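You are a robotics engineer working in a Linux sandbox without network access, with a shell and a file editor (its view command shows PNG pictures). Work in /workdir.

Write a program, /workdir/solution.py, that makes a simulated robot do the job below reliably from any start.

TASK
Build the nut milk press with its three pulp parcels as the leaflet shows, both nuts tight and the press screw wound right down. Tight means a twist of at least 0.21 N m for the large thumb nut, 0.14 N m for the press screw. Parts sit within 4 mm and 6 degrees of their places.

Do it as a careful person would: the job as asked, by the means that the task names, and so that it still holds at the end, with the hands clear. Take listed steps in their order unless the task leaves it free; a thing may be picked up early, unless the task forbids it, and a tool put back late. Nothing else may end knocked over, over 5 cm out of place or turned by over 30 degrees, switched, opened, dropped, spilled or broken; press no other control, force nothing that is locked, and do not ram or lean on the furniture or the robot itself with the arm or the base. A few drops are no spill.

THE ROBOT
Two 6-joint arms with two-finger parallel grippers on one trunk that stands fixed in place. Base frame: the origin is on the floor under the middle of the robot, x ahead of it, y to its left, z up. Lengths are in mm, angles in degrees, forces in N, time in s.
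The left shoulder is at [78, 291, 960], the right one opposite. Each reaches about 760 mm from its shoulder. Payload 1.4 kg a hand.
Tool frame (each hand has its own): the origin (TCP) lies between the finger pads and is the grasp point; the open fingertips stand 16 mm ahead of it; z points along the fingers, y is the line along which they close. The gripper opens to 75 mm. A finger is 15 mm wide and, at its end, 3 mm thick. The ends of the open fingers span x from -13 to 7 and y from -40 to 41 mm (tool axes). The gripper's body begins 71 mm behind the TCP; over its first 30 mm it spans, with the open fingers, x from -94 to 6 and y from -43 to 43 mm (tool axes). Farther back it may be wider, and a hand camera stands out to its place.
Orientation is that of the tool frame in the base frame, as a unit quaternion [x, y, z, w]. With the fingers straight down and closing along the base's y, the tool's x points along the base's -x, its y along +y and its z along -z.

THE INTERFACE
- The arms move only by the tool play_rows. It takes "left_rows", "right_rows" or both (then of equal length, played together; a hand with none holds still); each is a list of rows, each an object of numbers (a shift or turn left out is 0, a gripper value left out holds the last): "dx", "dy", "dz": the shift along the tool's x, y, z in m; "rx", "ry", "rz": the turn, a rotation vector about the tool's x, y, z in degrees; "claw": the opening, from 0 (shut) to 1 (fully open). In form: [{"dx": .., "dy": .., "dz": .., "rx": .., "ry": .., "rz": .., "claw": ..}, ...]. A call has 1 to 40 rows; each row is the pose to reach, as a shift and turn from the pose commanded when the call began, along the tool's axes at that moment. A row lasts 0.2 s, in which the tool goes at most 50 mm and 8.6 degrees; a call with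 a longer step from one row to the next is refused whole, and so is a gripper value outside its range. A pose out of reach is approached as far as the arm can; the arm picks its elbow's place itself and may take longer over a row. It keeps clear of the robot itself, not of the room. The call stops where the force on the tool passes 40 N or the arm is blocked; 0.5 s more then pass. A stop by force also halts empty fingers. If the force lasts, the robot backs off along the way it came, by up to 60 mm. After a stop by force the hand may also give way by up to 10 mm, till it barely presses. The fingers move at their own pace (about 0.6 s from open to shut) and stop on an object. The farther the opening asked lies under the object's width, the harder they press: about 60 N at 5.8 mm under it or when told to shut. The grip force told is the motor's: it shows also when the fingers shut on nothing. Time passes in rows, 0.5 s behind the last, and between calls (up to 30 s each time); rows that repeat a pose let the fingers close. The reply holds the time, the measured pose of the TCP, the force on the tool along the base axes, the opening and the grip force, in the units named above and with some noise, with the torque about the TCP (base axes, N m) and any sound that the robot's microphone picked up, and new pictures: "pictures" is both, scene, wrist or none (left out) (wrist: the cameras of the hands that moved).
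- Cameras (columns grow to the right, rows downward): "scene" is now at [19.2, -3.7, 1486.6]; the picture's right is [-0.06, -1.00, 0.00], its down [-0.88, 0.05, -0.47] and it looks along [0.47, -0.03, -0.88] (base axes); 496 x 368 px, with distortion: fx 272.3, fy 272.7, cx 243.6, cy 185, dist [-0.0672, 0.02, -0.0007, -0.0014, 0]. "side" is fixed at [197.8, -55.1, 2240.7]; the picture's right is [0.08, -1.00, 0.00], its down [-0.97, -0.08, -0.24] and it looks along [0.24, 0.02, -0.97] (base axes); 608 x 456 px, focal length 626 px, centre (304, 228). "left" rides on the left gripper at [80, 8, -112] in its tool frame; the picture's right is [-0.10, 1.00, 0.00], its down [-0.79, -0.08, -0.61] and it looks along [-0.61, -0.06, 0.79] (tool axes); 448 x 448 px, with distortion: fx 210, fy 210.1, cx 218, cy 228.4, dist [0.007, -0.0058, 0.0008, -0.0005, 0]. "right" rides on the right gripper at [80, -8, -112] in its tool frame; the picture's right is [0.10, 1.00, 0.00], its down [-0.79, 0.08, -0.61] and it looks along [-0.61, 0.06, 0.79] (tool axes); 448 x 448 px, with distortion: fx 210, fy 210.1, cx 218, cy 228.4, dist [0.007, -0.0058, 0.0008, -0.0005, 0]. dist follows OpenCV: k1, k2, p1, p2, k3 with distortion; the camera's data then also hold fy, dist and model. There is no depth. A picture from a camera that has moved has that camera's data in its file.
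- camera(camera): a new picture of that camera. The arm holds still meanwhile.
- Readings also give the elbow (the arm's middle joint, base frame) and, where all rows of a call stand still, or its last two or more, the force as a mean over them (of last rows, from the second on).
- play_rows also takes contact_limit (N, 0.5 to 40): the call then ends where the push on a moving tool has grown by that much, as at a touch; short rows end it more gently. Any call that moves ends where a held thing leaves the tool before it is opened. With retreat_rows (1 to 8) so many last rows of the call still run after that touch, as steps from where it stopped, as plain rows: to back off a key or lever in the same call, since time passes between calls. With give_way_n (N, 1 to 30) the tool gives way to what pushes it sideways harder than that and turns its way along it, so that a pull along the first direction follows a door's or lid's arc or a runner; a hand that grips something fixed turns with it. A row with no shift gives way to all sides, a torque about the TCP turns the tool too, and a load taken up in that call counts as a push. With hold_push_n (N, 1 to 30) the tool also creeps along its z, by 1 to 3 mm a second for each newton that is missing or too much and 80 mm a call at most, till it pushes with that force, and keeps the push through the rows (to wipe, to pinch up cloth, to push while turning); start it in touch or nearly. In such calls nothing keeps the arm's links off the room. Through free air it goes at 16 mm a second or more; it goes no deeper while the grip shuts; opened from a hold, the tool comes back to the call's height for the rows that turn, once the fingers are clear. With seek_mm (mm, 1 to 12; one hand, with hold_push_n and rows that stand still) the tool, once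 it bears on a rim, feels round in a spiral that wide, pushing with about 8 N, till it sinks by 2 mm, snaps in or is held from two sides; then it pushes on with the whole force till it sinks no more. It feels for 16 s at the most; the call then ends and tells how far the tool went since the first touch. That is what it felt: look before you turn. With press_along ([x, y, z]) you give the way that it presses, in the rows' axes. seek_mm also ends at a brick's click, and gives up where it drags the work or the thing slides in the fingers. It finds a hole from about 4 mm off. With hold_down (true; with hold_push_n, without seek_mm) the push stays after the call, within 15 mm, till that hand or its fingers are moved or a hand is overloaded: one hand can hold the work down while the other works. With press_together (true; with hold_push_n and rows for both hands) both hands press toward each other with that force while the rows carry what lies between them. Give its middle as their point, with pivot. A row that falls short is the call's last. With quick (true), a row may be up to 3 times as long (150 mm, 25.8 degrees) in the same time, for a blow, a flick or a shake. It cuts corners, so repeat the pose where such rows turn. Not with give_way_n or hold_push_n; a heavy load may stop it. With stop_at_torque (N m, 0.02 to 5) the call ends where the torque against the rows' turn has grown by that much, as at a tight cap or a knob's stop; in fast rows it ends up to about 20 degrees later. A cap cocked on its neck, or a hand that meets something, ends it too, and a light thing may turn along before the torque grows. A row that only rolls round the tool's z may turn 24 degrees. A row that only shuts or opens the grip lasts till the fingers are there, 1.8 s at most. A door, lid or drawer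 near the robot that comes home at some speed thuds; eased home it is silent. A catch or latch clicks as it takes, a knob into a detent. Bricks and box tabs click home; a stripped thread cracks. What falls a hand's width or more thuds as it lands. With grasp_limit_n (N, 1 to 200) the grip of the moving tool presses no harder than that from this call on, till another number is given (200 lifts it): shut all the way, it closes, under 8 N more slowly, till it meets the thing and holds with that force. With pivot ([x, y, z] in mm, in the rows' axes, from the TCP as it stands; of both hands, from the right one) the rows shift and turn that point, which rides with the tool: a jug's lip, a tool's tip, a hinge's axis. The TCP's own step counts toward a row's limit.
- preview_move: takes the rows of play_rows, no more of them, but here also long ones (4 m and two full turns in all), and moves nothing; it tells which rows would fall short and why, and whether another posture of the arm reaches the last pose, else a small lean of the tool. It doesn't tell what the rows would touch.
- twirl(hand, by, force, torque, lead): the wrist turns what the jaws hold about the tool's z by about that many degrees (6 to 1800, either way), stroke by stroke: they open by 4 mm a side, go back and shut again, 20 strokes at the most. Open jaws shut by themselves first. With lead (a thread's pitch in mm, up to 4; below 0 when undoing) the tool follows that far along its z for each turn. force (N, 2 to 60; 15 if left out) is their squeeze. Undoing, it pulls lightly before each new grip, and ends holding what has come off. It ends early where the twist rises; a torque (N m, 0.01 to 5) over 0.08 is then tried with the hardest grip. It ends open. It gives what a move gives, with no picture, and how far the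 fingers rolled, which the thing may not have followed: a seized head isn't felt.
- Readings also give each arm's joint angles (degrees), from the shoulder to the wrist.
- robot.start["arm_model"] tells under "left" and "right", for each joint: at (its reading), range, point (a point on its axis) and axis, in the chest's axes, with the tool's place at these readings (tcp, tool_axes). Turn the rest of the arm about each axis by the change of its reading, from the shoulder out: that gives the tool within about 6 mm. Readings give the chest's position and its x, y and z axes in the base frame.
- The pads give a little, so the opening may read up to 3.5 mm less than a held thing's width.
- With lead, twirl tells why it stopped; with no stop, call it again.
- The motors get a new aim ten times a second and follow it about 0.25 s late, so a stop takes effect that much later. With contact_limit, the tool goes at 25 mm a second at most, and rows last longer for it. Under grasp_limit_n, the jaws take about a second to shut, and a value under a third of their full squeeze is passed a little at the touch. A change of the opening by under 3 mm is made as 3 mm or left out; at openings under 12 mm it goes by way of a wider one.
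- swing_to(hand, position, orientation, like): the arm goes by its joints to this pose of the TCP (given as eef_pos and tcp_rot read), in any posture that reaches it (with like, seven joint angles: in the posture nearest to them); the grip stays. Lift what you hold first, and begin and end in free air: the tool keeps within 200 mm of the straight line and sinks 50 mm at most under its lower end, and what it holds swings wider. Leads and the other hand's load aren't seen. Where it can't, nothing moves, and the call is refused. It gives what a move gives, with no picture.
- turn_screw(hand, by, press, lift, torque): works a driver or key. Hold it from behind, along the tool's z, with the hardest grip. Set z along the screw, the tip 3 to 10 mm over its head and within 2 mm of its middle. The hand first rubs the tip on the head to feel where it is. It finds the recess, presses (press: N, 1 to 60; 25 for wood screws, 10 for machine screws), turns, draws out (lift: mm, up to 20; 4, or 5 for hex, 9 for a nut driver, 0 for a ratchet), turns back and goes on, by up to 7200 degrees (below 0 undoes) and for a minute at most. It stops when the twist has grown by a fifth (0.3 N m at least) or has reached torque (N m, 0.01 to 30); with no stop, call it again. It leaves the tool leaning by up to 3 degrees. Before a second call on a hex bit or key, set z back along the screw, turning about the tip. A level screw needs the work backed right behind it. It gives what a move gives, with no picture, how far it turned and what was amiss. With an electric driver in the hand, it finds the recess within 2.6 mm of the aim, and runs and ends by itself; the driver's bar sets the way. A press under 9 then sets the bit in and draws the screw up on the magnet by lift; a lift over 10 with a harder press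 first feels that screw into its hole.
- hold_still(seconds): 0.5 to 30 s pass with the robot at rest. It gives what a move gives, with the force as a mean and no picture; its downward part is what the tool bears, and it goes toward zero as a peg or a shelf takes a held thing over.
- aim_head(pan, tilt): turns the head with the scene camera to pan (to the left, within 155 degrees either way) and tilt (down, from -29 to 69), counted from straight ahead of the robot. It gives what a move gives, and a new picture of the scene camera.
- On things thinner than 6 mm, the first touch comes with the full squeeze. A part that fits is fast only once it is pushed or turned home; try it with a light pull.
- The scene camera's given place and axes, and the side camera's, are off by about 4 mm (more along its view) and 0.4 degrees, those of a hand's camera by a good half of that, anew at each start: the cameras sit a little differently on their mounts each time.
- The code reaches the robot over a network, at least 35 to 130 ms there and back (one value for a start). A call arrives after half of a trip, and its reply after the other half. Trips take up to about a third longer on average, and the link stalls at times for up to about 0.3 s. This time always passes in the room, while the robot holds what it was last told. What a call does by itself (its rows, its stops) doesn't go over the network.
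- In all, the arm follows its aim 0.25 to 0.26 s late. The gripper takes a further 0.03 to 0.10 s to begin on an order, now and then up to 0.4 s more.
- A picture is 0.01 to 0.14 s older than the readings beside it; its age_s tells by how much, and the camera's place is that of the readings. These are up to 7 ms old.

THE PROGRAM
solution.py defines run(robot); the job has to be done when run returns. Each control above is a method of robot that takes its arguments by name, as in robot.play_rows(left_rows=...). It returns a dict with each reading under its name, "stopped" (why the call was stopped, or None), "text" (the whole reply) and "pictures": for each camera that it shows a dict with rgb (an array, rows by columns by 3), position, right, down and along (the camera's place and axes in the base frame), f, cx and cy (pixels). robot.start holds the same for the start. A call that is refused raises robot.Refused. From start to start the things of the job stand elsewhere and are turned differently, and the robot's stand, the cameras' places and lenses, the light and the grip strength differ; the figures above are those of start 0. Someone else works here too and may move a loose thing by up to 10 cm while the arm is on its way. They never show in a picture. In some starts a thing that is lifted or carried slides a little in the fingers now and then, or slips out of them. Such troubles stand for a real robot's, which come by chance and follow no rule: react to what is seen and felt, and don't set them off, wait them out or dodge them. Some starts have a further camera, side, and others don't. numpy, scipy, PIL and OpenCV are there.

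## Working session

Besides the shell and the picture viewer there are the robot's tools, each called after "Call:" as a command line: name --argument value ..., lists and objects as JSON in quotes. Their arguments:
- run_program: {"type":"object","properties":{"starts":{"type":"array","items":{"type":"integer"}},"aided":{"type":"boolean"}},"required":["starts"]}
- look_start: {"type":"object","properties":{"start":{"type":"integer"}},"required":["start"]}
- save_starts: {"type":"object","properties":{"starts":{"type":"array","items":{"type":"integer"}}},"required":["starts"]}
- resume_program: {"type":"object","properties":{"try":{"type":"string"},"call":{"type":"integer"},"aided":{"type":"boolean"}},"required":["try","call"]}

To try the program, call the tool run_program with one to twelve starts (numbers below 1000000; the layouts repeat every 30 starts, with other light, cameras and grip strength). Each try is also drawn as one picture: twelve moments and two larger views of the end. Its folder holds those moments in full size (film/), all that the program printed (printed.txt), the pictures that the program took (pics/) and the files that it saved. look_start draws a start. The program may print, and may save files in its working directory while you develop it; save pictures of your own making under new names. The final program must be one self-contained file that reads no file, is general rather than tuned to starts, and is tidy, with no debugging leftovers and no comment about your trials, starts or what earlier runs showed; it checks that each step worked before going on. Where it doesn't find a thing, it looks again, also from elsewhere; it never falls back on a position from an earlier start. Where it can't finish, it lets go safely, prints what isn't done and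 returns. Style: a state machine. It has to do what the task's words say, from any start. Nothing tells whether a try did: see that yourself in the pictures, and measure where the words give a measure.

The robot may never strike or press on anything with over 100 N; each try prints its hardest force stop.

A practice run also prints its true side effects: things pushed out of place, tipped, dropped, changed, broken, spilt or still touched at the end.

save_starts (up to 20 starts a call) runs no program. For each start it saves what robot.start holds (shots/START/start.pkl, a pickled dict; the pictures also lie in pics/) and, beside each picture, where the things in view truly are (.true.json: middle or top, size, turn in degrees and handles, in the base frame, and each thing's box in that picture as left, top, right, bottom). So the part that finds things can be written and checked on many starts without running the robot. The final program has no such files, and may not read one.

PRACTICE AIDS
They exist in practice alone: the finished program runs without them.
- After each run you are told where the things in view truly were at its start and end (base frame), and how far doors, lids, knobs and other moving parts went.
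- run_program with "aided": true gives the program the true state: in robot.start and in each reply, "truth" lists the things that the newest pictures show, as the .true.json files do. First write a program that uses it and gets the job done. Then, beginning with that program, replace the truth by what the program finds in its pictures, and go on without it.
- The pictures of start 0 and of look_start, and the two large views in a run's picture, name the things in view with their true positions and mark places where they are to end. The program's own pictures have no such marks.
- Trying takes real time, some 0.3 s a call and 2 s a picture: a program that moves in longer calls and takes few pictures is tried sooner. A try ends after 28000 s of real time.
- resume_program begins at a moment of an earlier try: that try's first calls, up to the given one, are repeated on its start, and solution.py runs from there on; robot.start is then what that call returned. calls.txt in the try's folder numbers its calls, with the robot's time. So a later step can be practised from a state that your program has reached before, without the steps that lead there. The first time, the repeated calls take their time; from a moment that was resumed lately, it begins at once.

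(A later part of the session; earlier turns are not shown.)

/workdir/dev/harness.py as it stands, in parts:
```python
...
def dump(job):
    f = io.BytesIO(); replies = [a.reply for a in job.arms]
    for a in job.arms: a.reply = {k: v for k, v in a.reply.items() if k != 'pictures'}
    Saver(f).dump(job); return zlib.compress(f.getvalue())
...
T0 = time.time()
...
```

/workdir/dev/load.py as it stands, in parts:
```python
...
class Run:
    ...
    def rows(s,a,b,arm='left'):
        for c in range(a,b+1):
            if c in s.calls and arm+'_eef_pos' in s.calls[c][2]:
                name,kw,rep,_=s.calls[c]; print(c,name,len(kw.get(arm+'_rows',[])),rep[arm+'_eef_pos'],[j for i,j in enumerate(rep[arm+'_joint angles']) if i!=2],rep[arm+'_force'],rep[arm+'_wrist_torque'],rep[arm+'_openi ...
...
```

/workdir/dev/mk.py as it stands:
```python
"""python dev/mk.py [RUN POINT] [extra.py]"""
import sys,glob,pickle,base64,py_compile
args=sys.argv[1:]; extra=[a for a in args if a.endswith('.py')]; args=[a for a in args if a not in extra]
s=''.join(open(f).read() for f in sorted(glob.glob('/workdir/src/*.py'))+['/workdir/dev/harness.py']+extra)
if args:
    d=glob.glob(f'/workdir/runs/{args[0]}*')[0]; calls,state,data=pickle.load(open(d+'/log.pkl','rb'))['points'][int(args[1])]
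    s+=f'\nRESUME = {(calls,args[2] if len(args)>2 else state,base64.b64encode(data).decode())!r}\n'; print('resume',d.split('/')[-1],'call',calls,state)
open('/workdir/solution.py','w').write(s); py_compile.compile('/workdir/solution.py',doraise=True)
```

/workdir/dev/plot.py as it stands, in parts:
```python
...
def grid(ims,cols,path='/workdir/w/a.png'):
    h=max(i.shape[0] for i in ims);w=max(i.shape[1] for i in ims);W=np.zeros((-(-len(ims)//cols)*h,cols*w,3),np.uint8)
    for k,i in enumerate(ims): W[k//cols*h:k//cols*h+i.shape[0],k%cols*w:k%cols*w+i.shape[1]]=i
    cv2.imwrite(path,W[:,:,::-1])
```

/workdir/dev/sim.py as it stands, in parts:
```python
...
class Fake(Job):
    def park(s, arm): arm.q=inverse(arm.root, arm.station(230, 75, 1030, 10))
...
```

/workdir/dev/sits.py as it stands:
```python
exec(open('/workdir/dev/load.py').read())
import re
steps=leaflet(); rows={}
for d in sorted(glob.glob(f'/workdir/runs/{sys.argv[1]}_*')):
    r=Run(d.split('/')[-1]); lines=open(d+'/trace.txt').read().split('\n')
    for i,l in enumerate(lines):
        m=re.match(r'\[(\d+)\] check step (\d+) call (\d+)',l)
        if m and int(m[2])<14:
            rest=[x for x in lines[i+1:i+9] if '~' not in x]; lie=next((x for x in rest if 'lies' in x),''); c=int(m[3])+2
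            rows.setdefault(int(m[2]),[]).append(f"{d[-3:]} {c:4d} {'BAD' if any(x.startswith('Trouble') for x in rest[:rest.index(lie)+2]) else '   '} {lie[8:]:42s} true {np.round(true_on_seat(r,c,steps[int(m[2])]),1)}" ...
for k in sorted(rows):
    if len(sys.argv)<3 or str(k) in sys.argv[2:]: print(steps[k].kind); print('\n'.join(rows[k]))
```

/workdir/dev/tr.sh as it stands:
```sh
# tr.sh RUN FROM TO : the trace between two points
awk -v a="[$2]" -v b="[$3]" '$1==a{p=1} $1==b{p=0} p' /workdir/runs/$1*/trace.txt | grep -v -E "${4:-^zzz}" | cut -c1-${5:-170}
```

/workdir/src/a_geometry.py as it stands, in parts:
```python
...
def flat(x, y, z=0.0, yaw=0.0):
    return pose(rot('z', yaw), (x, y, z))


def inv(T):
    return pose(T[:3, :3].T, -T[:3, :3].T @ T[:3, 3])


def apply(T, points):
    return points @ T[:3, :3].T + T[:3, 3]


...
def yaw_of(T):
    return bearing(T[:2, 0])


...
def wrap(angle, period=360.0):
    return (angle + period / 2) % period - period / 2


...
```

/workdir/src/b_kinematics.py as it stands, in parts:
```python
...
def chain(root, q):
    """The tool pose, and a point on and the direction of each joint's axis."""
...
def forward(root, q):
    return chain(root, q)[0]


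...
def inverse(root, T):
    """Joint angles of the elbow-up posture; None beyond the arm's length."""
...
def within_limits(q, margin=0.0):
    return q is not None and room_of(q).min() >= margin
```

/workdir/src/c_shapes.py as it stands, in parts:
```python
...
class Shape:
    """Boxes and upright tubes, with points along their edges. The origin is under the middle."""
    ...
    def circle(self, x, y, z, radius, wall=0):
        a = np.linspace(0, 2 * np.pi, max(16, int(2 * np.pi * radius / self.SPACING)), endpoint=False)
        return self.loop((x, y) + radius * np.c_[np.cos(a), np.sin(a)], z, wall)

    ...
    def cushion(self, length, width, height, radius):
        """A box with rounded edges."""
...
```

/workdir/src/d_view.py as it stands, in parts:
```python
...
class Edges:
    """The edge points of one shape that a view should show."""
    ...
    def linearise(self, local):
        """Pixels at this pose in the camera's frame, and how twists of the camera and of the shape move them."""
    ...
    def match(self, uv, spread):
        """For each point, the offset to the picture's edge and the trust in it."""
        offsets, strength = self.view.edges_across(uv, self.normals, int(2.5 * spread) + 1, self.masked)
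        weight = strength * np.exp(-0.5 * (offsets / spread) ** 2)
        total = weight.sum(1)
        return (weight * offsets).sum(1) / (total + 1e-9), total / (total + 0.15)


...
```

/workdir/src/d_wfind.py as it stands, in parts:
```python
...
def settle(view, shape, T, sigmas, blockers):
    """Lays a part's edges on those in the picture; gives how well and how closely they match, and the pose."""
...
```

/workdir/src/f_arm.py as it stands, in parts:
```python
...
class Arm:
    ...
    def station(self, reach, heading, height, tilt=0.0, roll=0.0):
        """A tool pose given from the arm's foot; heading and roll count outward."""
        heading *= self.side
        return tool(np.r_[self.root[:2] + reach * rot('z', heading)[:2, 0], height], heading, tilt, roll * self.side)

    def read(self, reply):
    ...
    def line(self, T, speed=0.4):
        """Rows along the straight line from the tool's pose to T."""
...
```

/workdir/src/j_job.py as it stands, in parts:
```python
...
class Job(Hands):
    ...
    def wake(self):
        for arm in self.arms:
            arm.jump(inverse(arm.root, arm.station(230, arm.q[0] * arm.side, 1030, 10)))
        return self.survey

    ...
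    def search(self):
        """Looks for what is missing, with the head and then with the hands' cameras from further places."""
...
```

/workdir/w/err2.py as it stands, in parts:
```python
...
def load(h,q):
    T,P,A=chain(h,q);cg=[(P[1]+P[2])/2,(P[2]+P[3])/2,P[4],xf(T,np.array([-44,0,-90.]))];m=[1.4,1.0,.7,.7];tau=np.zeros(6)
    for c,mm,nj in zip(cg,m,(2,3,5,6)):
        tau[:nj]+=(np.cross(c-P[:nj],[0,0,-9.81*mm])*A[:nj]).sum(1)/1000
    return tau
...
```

```bash
cd /workdir && python dev/sits.py 021 5 7 9 11 12 | sed 's/  */ /g; s/\[ /[/g' | cut -c1-80 | paste - - ; cat > dev/x.py <<'EOF'
exec(open('/workdir/dev/t_parcel.py').read().split('for L,W')[0])
for L,W,H,R in ((99.4,51.4,16,4.2),(100,52,16,6),(100,52,16,7.9),(98,52,16,7.9),(100,52.6,16,7.9)):
    sh=Shape(skin=2).cushion(L,W,H,R); res=[];offs=[]
    for v,me,bl,seat,true in data:
        if me[3]: continue
        s=np.sign(apply(inv(seat),v.T[:3,3])[0]); T0=seat@flat(*true[:2],0,wrap(yaw_of(inv(seat)@me[1]),180))
        q,cl,T=settle(v,sh,T0,(3,3,.01,.01,.01,2),bl); U=inv(seat)@T
        res.append(np.r_[(U[:2,3]-true[:2])*(s,1),q,cl])
        e=Edges(v,sh,T,[(sh,T)]+bl); uv,_,mv=e.linearise(inv(v.T)@T); o,tr=e.match(uv,1.2); P=e.points
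        row=[]
        for ax,sg in ((0,s),(0,-s),(1,1),(1,-1)):
            m=(P[:,ax]*sg>(L,W)[ax]/2-R-.01)&(np.abs(mv[:,ax])>np.abs(mv[:,1-ax])); row.append(np.sum((o/mv[:,ax]*sg*tr)[m])/tr[m].sum() if m.any() else np.nan)
        offs.append(row)
    print(L,W,H,R,np.mean(res,0).round(2),np.std(res,0).round(2),'outward near far +y -y',np.nanmean(offs,0).round(2),np.nanstd(offs,0).round(2))
EOF
python dev/x.py
```

```text
rack	102 684 0.81 0.70 [0.2 -0.7 0.8] 0.24 true [0.1 -1.5 0. 0. 0. ]
105 603 0.81 0.71 [1.2 -0.3 0.3] 0.22 true [-0.1 -0.9 0. 0. 0. ]	108 533 0.82 0.72 [-1.3 0.6 0.4] 0.10 true [-0.6 0.6 0. -1. 0. ]
111 588 0.81 0.72 [1.1 0.5 0.4] 0.17 true [0.7 -0.1 0. 0. 0. ]	112 576 0.80 0.66 [-0. -0.1 0.5] 0.33 true [-0.1 0.3 0. 0. 0. ]
113 546 0.80 0.70 [-0.4 -0.8 0.1] 0.20 true [-0.6 -1.8 0. 0. 0. ]	rack
102 768 0.77 0.65 [-1.9 0. 0. ] 0.18 true [-0.7 -0.4 0. 0. 0. ]	105 729 0.79 0.68 [-0.1 -0.1 0.4] 0.08 true [-0.1 -0.9 0. 0. 0. ]
108 631 0.79 0.69 [-0.8 -0.9 0.5] 0.07 true [-0.2 -0.7 0. 0. 0. ]	111 703 BAD 0.83 0.69 [0.7 0. 5.5] 2.15 true [-0.5 -0.8 0. 0. 0. ]
112 693 BAD 0.82 0.68 [-1.1 -0.3 3.8] 2.53 true [-0.2 -0.7 0. 0. 0. ]	113 703 0.79 0.67 [-0.3 -0.5 0.2] 0.14 true [-0.8 -0.8 0. 0. 0. ]
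board	102 897 0.81 0.71 [-1.1 -0.1 1.5] 0.29 true [0.1 -1.5 0. -1. 0. ]
105 848 0.82 0.71 [0.7 -0.5 1.4] 0.14 true [-1.1 -0.9 0. 0. 0. ]	108 814 0.80 0.69 [-1.3 -0.7 1.5] 0.26 true [-0.2 -0.7 0. 0. 0. ]
111 845 0.82 0.69 [2.9 -0.1 2.8] 0.16 true [0.7 -0.1 0. 0. 0. ]	112 883 0.81 0.71 [1. -0.1 1. ] 0.45 true [-0.2 -0.7 0. 0. 0. ]
113 842 0.81 0.72 [-0.1 -0.1 1.4] 0.28 true [0.2 -0.7 0. 0. 0. ]	bar
102 1003 0.85 0.78 [-0. -0.5 -0.2] 0.66 true [1. -1.7 0. 0. 0. ]	105 1062 0.84 0.79 [-1.4 -0.1 -0.4] 0.25 true [-1.1 -0.9 0. 0. 0. ]
108 888 0.84 0.79 [0.3 -0.8 0.7] 0.27 true [0.7 -1.2 0. -1. 0. ]	111 993 0.83 0.79 [-0. 1.2 -0.2] 0.58 true [0. 1.1 0. 0. 0. ]
112 980 0.84 0.77 [-0.2 -0. -0.1] 0.33 true [0.8 -0.8 0. 0. 0. ]	113 916 0.84 0.77 [-0.4 -0.7 -0.4] 0.37 true [0.3 -1.7 0. 0. 0. ]
collar	102 1038 0.83 0.80 [0.2 0.8 -2.6] 1.30 true [0.4 -1.1 0. 0. 0. ]
105 1098 0.85 0.80 [0.4 0.1 -0.8] 0.59 true [-0.4 -1.1 0. 0. 0. ]	108 922 0.81 0.66 [0.3 -0.9 1.8] 1.62 true [1.1 0.3 0. 0. 0. ]
111 1047 0.82 0.70 [-0.8 -2.7 -1.1] 0.42 true [-0.1 -0.2 0. 0. 0. ]	112 1038 0.85 0.79 [-1.5 -0.7 -2.9] 4.61 true [-0.1 -0.2 0. 0. 0. ]
113 981 BAD 0.85 0.78 [-1.1 0.1 -3.4] 3.97 true [1.3 -1.1 0. 0. 0. ]	
99.4 51.4 16 4.2 [-0.54  0.52  0.79  0.68] [1.4  0.49 0.03 0.04] outward near far +y -y [0.11 0.12 0.14 0.15] [0.13 0.26 0.14 0.1 ]
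100 52 16 6 [-1.96  0.66  0.81  0.68] [0.84 0.59 0.02 0.04] outward near far +y -y [-0.08 -0.45  0.16  0.16] [0.2  0.65 0.16 0.11]
100 52 16 7.9 [-1.39  0.56  0.81  0.65] [1.81 1.05 0.03 0.07] outward near far +y -y [-0.01 -0.98  0.33  0.29] [0.08 0.   0.2  0.17]
98 52 16 7.9 [-0.9   0.74  0.81  0.65] [1.35 0.62 0.03 0.07] outward near far +y -y [-0.    0.32  0.36  0.33] [0.02 0.   0.15 0.14]
100 52.6 16 7.9 [-1.82  0.76  0.83  0.74] [1.35 0.68 0.02 0.05] outward near far +y -y [-0.01 -1.02  0.14  0.15] [0.07 0.   0.15 0.12]
```

```bash
cd /workdir && for s in 102 107 110; do grep -m1 -B9 -A1 "Trouble" runs/021_start$s/trace.txt | cut -c1-330; done; cat > dev/x.py <<'EOF'
exec(open('/workdir/dev/load.py').read())
for st,cs in ((102,(210,247,274,304,322)),(107,(218,)),(110,(194,))):
    r=Run(f'021_start{st}')
    for c in cs:
        s=r.sent[c]; p=r.sent[max(k for k in r.sent if k<c)]; print(st,c,s[5],'from',p[2].round(),'aims',s[1][[len(s[1])//3,2*len(s[1])//3,-1]].round().tolist(),'got',s[2].round())
EOF
python dev/x.py
```

```text
     tug 13.17 (-35+20j) (32+13j) up -5.72 slip (-10-1j) 0.84 [ 0.2  5.2 -1.2] [436.7 454.5] -79.18
     tug 14.14 (-35+20j) (39+13j) up -5.35 slip (-10-2j) 0.77 [-0.7  3.  -1.5] [411.5 469.1] -88.25
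     tug 14.27 (9-16j) (17-1j) up -3.02 slip (-10-1j) 0.77 [-0.1 -0.2  0.2] [417.2 453.2] -87.28
[9] place_base step 0 call 199 t 311 real 407
   base [417.2 453.2] -87.28 380 [456.1 394. ]
   plan 000 [357.8 430.9] -68.30 []
   post 0 85 65 0.73 14.10
     tug 14.39 (-35-21j) (41-10j) up -1.15 slip (-7-4j) 0.78 [ 0.4 -0.1  0.3] [391.7 438.5] -78.72
     ~ 210 {'left hand out of reach, approached as far as the arm can': "row 9 (row 9: the arm would meet the robot's body; short by 8.0 mm and 1.0 degrees)"}
Trouble: the left arm was stopped: out of reach
[10] recover step 0 call 211 t 334 real 427
   seen 0.67 [-6.4  0.7 -3.5 -0.   1.1  0.2] proud -3.01
[10] check step 0 call 215 t 352 real 430
   lies 0.81 0.76 [0.1 1.  0.4] 0.90
[11] advance step 0 call 217 t 352 real 432
Step 1 done: cup
[12] fetch step 1 call 217 t 352 real 432
   fetch sieve best 3.43 plan 4.31
   take tilt 8 0 0 [228.9 165.7] -60.00
     ~ 218 {'left hand out of reach, approached as far as the arm can': "row 14 (row 14: the arm would meet the robot's body; short by 15.0 mm and 1.0 degrees)"}
Trouble: the left arm was stopped: out of reach
[13] recover step 1 call 219 t 358 real 435
     tug 15.82 (-18+0j) (20+6j) up -2.82 slip (-3+2j) 0.81 [-0.3  1.4 -0.8] [386.1 299.3] -82.95
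     tug 15.59 (-18+0j) (20+3j) up -2.13 slip (-4+2j) 0.80 [-0.4  0.8 -0.6] [374.2 298.8] -87.72
     tug 15.38 (-18+0j) (20+3j) up -2.40 slip (-6+2j) 0.81 [ 0.   1.1 -1.3] [363.  298.2] -93.11
[9] place_base step 0 call 193 t 297 real 366
   base [363.  298.2] -93.11 352 [349.  340.7]
[10] fetch step 0 call 193 t 297 real 367
   fetch cup best 0.24 plan 2.37
   take tilt 0 0 0 [208.1 297. ] -60.00
     ~ 194 {'left hand out of reach, approached as far as the arm can': "row 21 (row 21: the arm would meet the robot's body; short by 12.0 mm and 2.0 degrees)"}
Trouble: the left arm was stopped: out of reach
[11] recover step 0 call 195 t 307 real 373Traceback (most recent call last):
  File "/workdir/dev/x.py", line 5, in <module>
    s=r.sent[c]; p=r.sent[max(k for k in r.sent if k<c)]; print(st,c,s[5],'from',p[2].round(),'aims',s[1][[len(s[1])//3,2*len(s[1])//3,-1]].round().tolist(),'got',s[2].round())
      ~~~~~~^^^
KeyError: 210
```

```bash
cd /workdir && cat > dev/x.py <<'EOF'
exec(open('/workdir/dev/load.py').read())
root=np.array([60,300,960.])
for st,cs in ((102,(211,248,274,304,322)),(107,(219,)),(110,(195,))):
    r=Run(f'021_start{st}')
    for c in cs:
        s=r.sent[c]; p=r.sent[max(k for k in r.sent if k<c)]; print(st,c,s[5],'from',p[2].round(),'aims',s[1][[len(s[1])//2,-1]].round().tolist(),'got',s[2].round(),'\n   tcp',s[3][:3,3].round(),'wrist',chain(root,s[2])[1][3:5].round().tolist(),'aim wrist',chain(root,s[1][-1])[1][3:5].round().tolist(),r.calls[c][2]['left_force'])
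EOF
python dev/x.py; cat dev/t_lim.py; bash dev/tr.sh 021_start102 10 22 "trim|missing|stops so far': '., the hardest at 40 N'}" 170
```

```text
102 211 tug<pull from [ 33.  23. 150. -58.   5.   3.] aims [[40.0, 19.0, 161.0, -54.0, 10.0, 6.0], [41.0, 18.0, 164.0, -56.0, 11.0, 6.0]] got [ 38.  18. 159. -62.   3.   4.] 
   tcp [358. 546. 827.] wrist [[198.0, 407.0, 968.0], [251.0, 448.0, 937.0]] aim wrist [[175.0, 401.0, 965.0], [220.0, 440.0, 921.0]] [0.6, 1.8, 0.4]
102 248 tug<pull from [ 33.  21. 153. -58.   6.   3.] aims [[39.0, 19.0, 163.0, -54.0, 10.0, 6.0], [40.0, 18.0, 165.0, -55.0, 10.0, 6.0]] got [ 37.  19. 159. -61.   4.   3.] 
   tcp [359. 541. 824.] wrist [[200.0, 404.0, 968.0], [254.0, 444.0, 936.0]] aim wrist [[174.0, 396.0, 965.0], [220.0, 434.0, 920.0]] [1.8, 1.7, -0.4]
102 274 follow<travel from [75. -7. 99. 79. -0. -0.] aims [[44.0, -16.0, 144.0, 0.0, 4.0, 3.0], [33.0, 13.0, 167.0, -64.0, 2.0, 4.0]] got [ 33.   9. 167. -54.   3.   3.] 
   tcp [334. 494. 822.] wrist [[177.0, 377.0, 982.0], [230.0, 411.0, 944.0]] aim wrist [[177.0, 375.0, 973.0], [233.0, 411.0, 941.0]] [1.1, 0.0, -6.2]
102 304 follow<travel from [ 75.  -7. 100.  78.  -1.  -0.] aims [[44.0, -16.0, 144.0, -0.0, 3.0, 3.0], [33.0, 13.0, 167.0, -64.0, 2.0, 4.0]] got [ 34.   8. 167. -53.   3.   3.] 
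   tcp [331. 496. 822.] wrist [[177.0, 377.0, 983.0], [229.0, 412.0, 944.0]] aim wrist [[176.0, 376.0, 973.0], [232.0, 413.0, 941.0]] [0.4, 1.3, -6.0]
102 322 follow<pull from [ 34.  11. 167. -62.   3.   3.] aims [[35.0, 21.0, 154.0, -59.0, 2.0, 4.0], [35.0, 23.0, 153.0, -58.0, 2.0, 4.0]] got [ 34.  17. 161. -60.   0.   2.] 
   tcp [364. 509. 820.] wrist [[197.0, 393.0, 970.0], [251.0, 429.0, 935.0]] aim wrist [[224.0, 416.0, 964.0], [278.0, 454.0, 931.0]] [1.9, -1.0, 0.3]
107 219 follow<travel from [-25.  54.  60.  60.  -1.  -3.] aims [[-36.0, 5.0, 110.0, 54.0, -4.0, 11.0], [-42.0, 1.0, 146.0, 23.0, -5.0, 16.0]] got [-42.  -3. 143.  31.  -3.  17.] 
   tcp [227. 169. 829.] wrist [[217.0, 159.0, 1075.0], [226.0, 151.0, 1002.0]] aim wrist [[215.0, 159.0, 1050.0], [224.0, 151.0, 977.0]] [0.3, 0.2, 0.4]
110 195 follow<travel from [ 75.  -7. 100.  78.   1.  -1.] aims [[20.0, -12.0, 129.0, 60.0, -1.0, 30.0], [-13.0, -4.0, 152.0, 36.0, -2.0, 48.0]] got [-11. -12. 146.  48.  -1.  47.] 
   tcp [210. 301. 853.] wrist [[238.0, 264.0, 1091.0], [236.0, 264.0, 1017.0]] aim wrist [[238.0, 258.0, 1049.0], [233.0, 259.0, 975.0]] [0.0, -1.3, -1.1]
def main(job, state):
    job.wake(); job.survey()
    arm = job.right
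    job.park(job.left)
    Q = [[10, 18, 76, j, 0, 0] for j in (78, 83, 85, 87, 89)] + [[10, 45, e, 70, 0, 0] for e in (45, 35, 28, 24, 20, 17)] + [[10, 42, 35, j, 0, 0] for j in (80, 84, 86, 88)]
    import copy
    for q in Q:
        q = np.array(q, float)
        try:
            rows = arm.pace([arm.q, q]); aims, _ = arm.lead(rows)
            steps = aims + aims[-1:]
            arm.read(job.robot.play_rows(right_rows=arm.rows(steps))); arm.aim = steps[-1]
        except Exception as e: trace('refused', e); continue
        trace('goal', q, 'aim', arm.aim, 'q', arm.q, arm.reply['stopped'])
        for _ in range(3):
            arm.read(job.robot.hold_still(seconds=0.5)); trace('     q', arm.q, arm.reply['right_force'])
        view = arm.view(); T0_ = view.T = arm.true_pose(arm.q) @ arm.mount
        view.blank([apply(inv(arm.mount), p) for p in finger_pieces(75) + [box_corners(b) for b in PALM]], 2)
        items = [(t.shape, t.T) for t in job.world.known]
        st = [(e, T) for e, T in [(Edges(view, s, T, items), T) for s, T in items] if len(e) > 20]
        trace('     turn', locate(view, st, np.diag([6, 6, 6, 1.5, 1, 1]) ** 2) if st else None, len(st))
[10] recover step 0 call 211 t 334 real 427
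[11] search step 0 call 225 t 353 real 455
[12] place_base step 0 call 225 t 353 real 455
   base [391.7 438.5] -78.72 378 [415.9 381.3]
   plan 000 [357.8 438.8] -67.31 []
   post 0 85 65 0.40 0.00
[13] place_base step 0 call 236 t 379 real 494
   base [402.9 460.5] -83.26 378 [443.6 388. ]
   plan 00 [364.4 424.6] -71.02 []
   post 0 85 65 0.75 14.10
     tug 14.27 (-20-34j) (36-14j) up -3.70 slip (-4-3j) 0.80 [-0.3  2.3  1.7] [386.6 434.8] -75.15
     ~ 247 {'left hand out of reach, approached as far as the arm can': "row 7 (row 7: the arm would meet the robot's body; short by 10.0 mm and 1.0 degrees)"}
Trouble: the left arm was stopped: out of reach
[14] recover step 0 call 248 t 403 real 516
[15] search step 0 call 262 t 423 real 540
[16] place_base step 0 call 262 t 423 real 540
   base [386.6 434.8] -75.15 376 [404.6 381.6]
   plan 0 [361.5 435.6] -66.69 []
   post 0 85 65 0.46 43.70
[17] place_base step 0 call 273 t 445 real 571
   base [385.4 434.2] -75.08 378 [403.2 380.4]
   plan 0 [360.3 435. ] -66.61 []
     ~ 274 {'stops so far': '1, the hardest at 40 N', 'stopped in row 15 (left hand)': 'the force on the tool passed its limit at 40 N (the readings are from after the st
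Trouble: the left arm was stopped: stopped in row 15 (left hand): the force on the tool passed its limit at 40 N (the readings are from after the stop); the commanded pos
[18] recover step 0 call 274 t 455 real 577
[19] search step 0 call 281 t 464 real 594
[20] place_base step 0 call 281 t 464 real 594
   base [385.4 434.2] -75.08 378 [403.2 380.4]
   plan 0 [360.3 435. ] -66.61 []
   post 0 85 65 0.48 44.00
[21] place_base step 0 call 292 t 486 real 620
   base [383.6 435.5] -74.75 378 [402.  379.3]
   plan 00 [360.9 436.2] -67.16 []
   post 0 85 65 0.46 42.20
```

```bash
cd /workdir && cat > dev/t_self.py <<'EOF'
def main(job, state):
    import re
    job.wake(); arm = job.left; job.park(job.right); robot = job.robot._r; out = []
    back = inv(forward(arm.root, arm.aim)); rng = np.random.default_rng(int(robot.start['left_eef_pos'][0] * 10)); t0 = time.time()
    while time.time() - t0 < 240 and len(out) < 900:
        heading, tilt, z = rng.uniform(-75, 85), rng.uniform(-35, 72), rng.choice([755, 775, 800, 830, 860, 900, 950, 1020])
        roll = rng.uniform(-105, 105) * (tilt < 45 or rng.random() < 0.4)
        poses = [arm.station(r + 240 * np.sin(np.radians(tilt)), heading, z, tilt, roll) for r in np.arange(340, 60, -7.0)]
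        qs = [inverse(arm.root, T) for T in poses]
        keep = [i for i, q in enumerate(qs) if within_limits(q, 0)]
        if len(keep) < 5: continue
        qs = [qs[i] for i in keep if i - keep[0] == keep.index(i)]
        rep = robot.preview_move(left_rows=arm.rows(qs))
        out.append((np.array(qs), rep['text']))
        if len(out) < 4: print(rep['text'][:900])
    pickle.dump(out, open('self.pkl', 'wb')); print(len(out))
EOF
python dev/mk.py dev/t_self.py
```

```text
(no output)
```

Call:
run_program --starts '[0,1]' --aided true

```text
start 0: the program ran to its end; ended at 79 s after 594 calls; force stops 0; side effects: none; picture: runs/022_start0/film.png
truly, at the start (base frame, mm): press base middle [607.0, 54.0, 846.0], turned -89.0 degrees; catch cup middle [434.0, 40.0, 758.0], turned -29.0 degrees; brass sieve middle [458.0, -46.0, 752.0], turned -94.0 degrees; drip pan middle [688.0, -172.0, 748.0], turned -90.0 degrees; short drain rack middle [722.0, -319.0, 745.0], turned 14.0 degrees; pulp parcel middle [481.0, -130.0, 748.0], turned 1.0 degrees; long press rack middle [553.0, 364.0, 744.0], turned -89.0 degrees; pulp parcel middle [536.0, -222.0, 748.0], turned -2.0 degrees; long press rack middle [722.0, 365.0, 744.0], turned -174.0 degrees; pulp parcel middle [563.0, -359.0, 748.0], turned -125.0 degrees; pressing board middle [751.0, 154.0, 748.0], turned -89.0 degrees; red thrust block middle [362.0, 34.0, 748.0], turned -85.0 degrees; green cross bar middle [418.0, 323.0, 747.0], turned 83.0 degrees; steel collar middle [391.0, -342.0, 744.0], turned 87.0 degrees; steel collar middle [374.0, -56.0, 744.0], turned -158.0 degrees; large thumb nut middle [422.0, -210.0, 747.0], turned -61.0 degrees
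truly, at the end (base frame, mm): press base middle [607.0, 54.0, 846.0], turned -89.0 degrees; catch cup middle [434.0, 40.0, 758.0], turned -29.0 degrees; brass sieve middle [458.0, -46.0, 752.0], turned -94.0 degrees; drip pan middle [688.0, -172.0, 748.0], turned -90.0 degrees; short drain rack middle [722.0, -319.0, 745.0], turned 14.0 degrees; pulp parcel middle [481.0, -130.0, 748.0], turned 1.0 degrees; long press rack middle [553.0, 364.0, 744.0], turned -89.0 degrees; pulp parcel middle [536.0, -222.0, 748.0], turned -2.0 degrees; long press rack middle [722.0, 365.0, 744.0], turned -174.0 degrees; pulp parcel middle [563.0, -359.0, 748.0], turned -125.0 degrees; pressing board middle [751.0, 154.0, 748.0], turned -89.0 degrees; red thrust block middle [362.0, 34.0, 748.0], turned -85.0 degrees; green cross bar middle [418.0, 323.0, 747.0], turned 83.0 degrees; steel collar middle [391.0, -342.0, 744.0], turned 87.0 degrees; steel collar middle [374.0, -56.0, 744.0], turned -158.0 degrees; large thumb nut middle [422.0, -210.0, 747.0], turned -61.0 degrees
left hand would fall short: row 39, 40 (row 39: the arm would meet the robot's body; short by 9.0 mm and 0.0 degrees; no clear posture reaches the last pose from here)
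left hand would fall short: row 10, 11, 12, 13, 14, 15, 16, 17, 18, 19, 20, 21, 22, 23, 24, 25, 26, 27, 28, 29, 30, 31, 32, 33, 34, 35, 36, 37, 38, 39, 40 (row 10: the arm would meet the robot's body; short by 6.0 mm and 0.0 degrees; no clear posture reaches the last pose from here)
every row is in reach
591
END 0

start 1: the program ran to its end; ended at 69 s after 648 calls; force stops 0; side effects: none; picture: runs/022_start1/film.png
truly, at the start (base frame, mm): press base middle [503.0, 109.0, 846.0], turned -92.0 degrees; catch cup middle [275.0, 219.0, 758.0], turned -18.0 degrees; brass sieve middle [289.0, -84.0, 752.0], turned 2.0 degrees; drip pan middle [670.0, -200.0, 748.0], turned 82.0 degrees; short drain rack middle [530.0, -329.0, 745.0], turned 177.0 degrees; pulp parcel middle [413.0, -77.0, 748.0], turned -16.0 degrees; long press rack middle [425.0, 381.0, 744.0], turned -88.0 degrees; pulp parcel middle [485.0, -210.0, 748.0], turned 27.0 degrees; long press rack middle [509.0, 370.0, 744.0], turned -94.0 degrees; pulp parcel middle [357.0, -358.0, 748.0], turned 157.0 degrees; pressing board middle [617.0, 390.0, 748.0], turned -105.0 degrees; red thrust block middle [651.0, 165.0, 748.0], turned -169.0 degrees; green cross bar middle [351.0, 387.0, 747.0], turned -85.0 degrees; steel collar middle [317.0, 37.0, 744.0], turned 44.0 degrees; steel collar middle [269.0, 57.0, 744.0], turned -28.0 degrees; large thumb nut middle [381.0, -197.0, 747.0], turned -89.0 degrees
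truly, at the end (base frame, mm): press base middle [503.0, 109.0, 846.0], turned -92.0 degrees; catch cup middle [275.0, 219.0, 758.0], turned -18.0 degrees; brass sieve middle [289.0, -84.0, 752.0], turned 2.0 degrees; drip pan middle [670.0, -200.0, 748.0], turned 82.0 degrees; short drain rack middle [530.0, -329.0, 745.0], turned 177.0 degrees; pulp parcel middle [413.0, -77.0, 748.0], turned -16.0 degrees; long press rack middle [425.0, 381.0, 744.0], turned -88.0 degrees; pulp parcel middle [485.0, -210.0, 748.0], turned 27.0 degrees; long press rack middle [509.0, 370.0, 744.0], turned -94.0 degrees; pulp parcel middle [357.0, -358.0, 748.0], turned 157.0 degrees; pressing board middle [617.0, 390.0, 748.0], turned -105.0 degrees; red thrust block middle [651.0, 165.0, 748.0], turned -169.0 degrees; green cross bar middle [351.0, 387.0, 747.0], turned -85.0 degrees; steel collar middle [317.0, 37.0, 744.0], turned 44.0 degrees; steel collar middle [269.0, 57.0, 744.0], turned -28.0 degrees; large thumb nut middle [381.0, -197.0, 747.0], turned -89.0 degrees
left hand would fall short: row 35, 36, 37, 38, 39, 40 (row 35: the arm would meet the robot's body; short by 9.0 mm and 0.0 degrees; no clear posture reaches the last pose from here; it does with the tool turned by [20.0, 22.0, 3.0] degrees about the base axes)
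every row is in reach
every row is in reach
645
END 0
```

```bash
cd /workdir && cat > dev/selfdata.py <<'EOF'
exec(open('/workdir/dev/load.py').read())
import re,collections
root=np.array([60,300,960.]); ok,edge,why=[],[],collections.Counter()
for st in (0,1):
    for qs,text in pickle.load(open(f'/workdir/runs/022_start{st}/self.pkl','rb')):
        m=re.search(r'\(row (\d+): ([^;]*);',text); n=int(m[1])-1 if m else len(qs); why[m[2] if m else 'ok']+=1
        ok+=list(qs[:n])
        if m and n>0 and 'body' in m[2]: edge.append(qs[n])
ok,edge=np.array(ok),np.array(edge)
def keypoints(q):
    T,p,ax=chain(root,q)
    return dict(wrist=p[3],low=p[4],motor=apply(T,np.array([-44,0,-128.])),camera=apply(T,np.array([80,8,-112.])),rail=apply(T,np.array([-44,0,-85.])),tcp=T[:3,3],elbow=p[2])
EOF
cat > dev/x.py <<'EOF'
exec(open('/workdir/dev/selfdata.py').read())
print(why,len(ok),len(edge))
K=[keypoints(q) for q in ok[::3]];E=[keypoints(q) for q in edge]
ims=[]
for name in ('wrist','low','motor','camera'):
    a=np.array([k[name] for k in K])-root;e=np.array([k[name] for k in E])-root
    for mode in (0,1):
        im=np.full((420,420,3),255,np.uint8)
        f=(lambda p:np.c_[np.hypot(p[:,0],p[:,1]),260-p[:,2]]) if mode==0 else (lambda p:np.c_[p[:,0]+20,260-p[:,1]*.8])
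        for p in f(a): cv2.circle(im,tuple(np.int32(p)),1,(170,200,170),-1)
        for p in f(e): cv2.circle(im,tuple(np.int32(p)),2,(220,0,0),-1)
        for g in range(0,420,50): cv2.line(im,(g+20*mode,0),(g+20*mode,6),(0,0,0)); cv2.line(im,(0,g+10),(6,g+10),(0,0,0))
        cv2.putText(im,name+(' r,z',' x,y')[mode],(10,400),0,.6,(0,0,0)); ims.append(im)
grid(ims[0::2]+ims[1::2],4)
EOF
python dev/x.py
```

```text
Counter({"the arm would meet the robot's body": 751, 'ok': 474, 'joint 6 at its end (1 is at the shoulder)': 10, 'joint 4 at its end (1 is at the shoulder)': 1}) 33421 673
```

View /workdir/w/a.png

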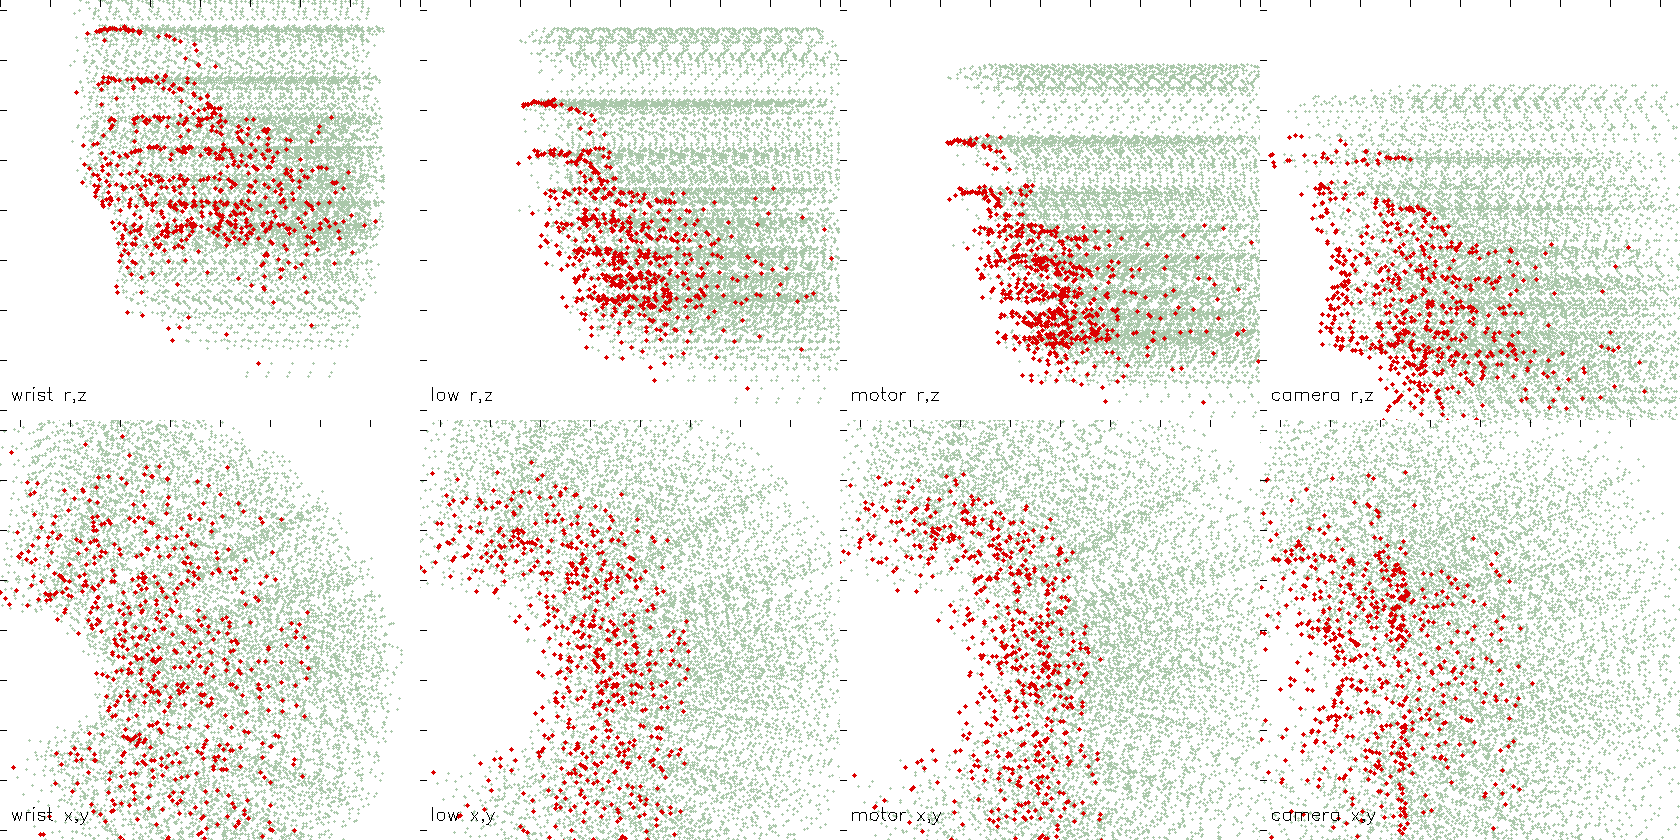

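```bash
cd /workdir && cat > dev/x.py <<'EOF'
exec(open('/workdir/dev/selfdata.py').read())
from scipy.optimize import minimize
def pts(q):
    T,p,ax=chain(root,q)
    return np.vstack([p[3],p[4],p[4]-58*ax[4],apply(T,np.array([[-44,0,-128.],[80,8,-112],[-80,35,-85],[-80,-35,-85],[-3,0,0],[-80,35,-55],[-80,-35,-55]])),p[1],p[2]])-root
names='wrist low j5motor motor camera railA railB tcp fingA fingB'.split()
near=ok[[i for i in range(len(ok)) if i%2==0]]
A=np.array([pts(q) for q in near]);E=np.array([pts(q) for q in edge])
def dists(P,par):
    X0,Z0,Y0,Z1,X1,Z2,Y1=par; p=P[:,:-2]
    box=np.linalg.norm(np.maximum(p-(X0,Y0,Z0),0),axis=2)
    cyl=np.hypot(np.hypot(p[...,0],p[...,1]),np.maximum(p[...,2]-Z1,0))
    a,b=P[:,-2,None],P[:,-1,None]; t=np.clip(((p-a)*(b-a)).sum(2)/264**2,0,1); cap=np.linalg.norm(p-a-t[...,None]*(b-a),axis=2)
    foot=np.linalg.norm(np.maximum(np.abs(p*(1,1,0))+p*(0,0,1)-(X1,Y1,Z2),0),axis=2)
    return np.stack([box,cyl,cap,foot],2)
def score(par,show=False):
    lim=dists(A,par).min(0); g=(dists(E,par)-lim).reshape(len(E),-1)
    if show:
        print(np.round(par),np.percentile(g.min(1),[50,80,90,95,99,100])); n=np.bincount(g.argmin(1),minlength=40).reshape(10,4)
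        for i,k in enumerate(names): print(k,lim[i].round(),n[i])
        for q,v in sorted(zip(edge.tolist(),g.min(1)),key=lambda e:-e[1])[:8]: print(np.round(q),round(v),{k:np.round(p-root).tolist() for k,p in keypoints(np.array(q)).items() if k in('camera','low','tcp')})
    return np.mean(np.clip(g.min(1),-3,40))
res=minimize(score,[75,-65,150,0,60,-40,60],method='Powell',options=dict(maxfev=500,xtol=1,ftol=.01)); score(res.x,True)
EOF
python dev/x.py
```

```text
[ 186.   58.  175.    6.   60. -151.   64.] [0. 0. 0. 0. 0. 0.]
wrist [  0. 110.  94. 111.] [147   1   0   1]
low [  0. 109.  94. 115.] [148   0   0   0]
j5motor [ 0. 51. 38. 61.] [150   0   0   2]
motor [  0. 114.  95. 109.] [45  0  0  0]
camera [ 0. 66. 48. 64.] [90  7  7  8]
railA [  0. 112.  97.  80.] [5 0 2 1]
railB [  0. 116.  96.  82.] [2 1 0 1]
tcp [ 0. 71. 52. 30.] [31  6  0  2]
fingA [  0. 110.  95.  86.] [0 1 1 7]
fingB [  0. 112.  95.  81.] [0 2 3 2]
[-58. -38. 136.  77.  -1. -29.] 0 {'low': [60.0, -98.0, 158.0], 'camera': [-43.0, -35.0, 97.0], 'tcp': [25.0, -88.0, -10.0]}
[-60.  26. 124.  16.  -1. -39.] 0 {'low': [161.0, -284.0, -16.0], 'camera': [55.0, -246.0, -91.0], 'tcp': [137.0, -305.0, -185.0]}
[  6. -29. 168.  17.   8.  81.] 0 {'low': [127.0, 14.0, 17.0], 'camera': [117.0, 144.0, -20.0], 'tcp': [178.0, 87.0, -130.0]}
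[ 32.  10. 135.  49.  -1.   9.] 0 {'low': [201.0, 127.0, 20.0], 'camera': [75.0, 80.0, -2.0], 'tcp': [127.0, 86.0, -130.0]}
[ 64.  17. 128.  61.  -4.  84.] 0 {'low': [110.0, 228.0, 20.0], 'camera': [-12.0, 250.0, -35.0], 'tcp': [48.0, 171.0, -130.0]}
[-34. -32. 134.  79.  -1.  57.] 0 {'low': [109.0, -74.0, 156.0], 'camera': [116.0, 51.0, 102.0], 'tcp': [103.0, -28.0, -10.0]}
[ 11.  19. 131.  59.  -4.  48.] 0 {'low': [239.0, 46.0, 1.0], 'camera': [126.0, 119.0, -14.0], 'tcp': [128.0, 45.0, -130.0]}
[ 32.  27. 128.  54.  -4.  54.] 0 {'low': [223.0, 141.0, -24.0], 'camera': [94.0, 178.0, -46.0], 'tcp': [123.0, 106.0, -160.0]}
```

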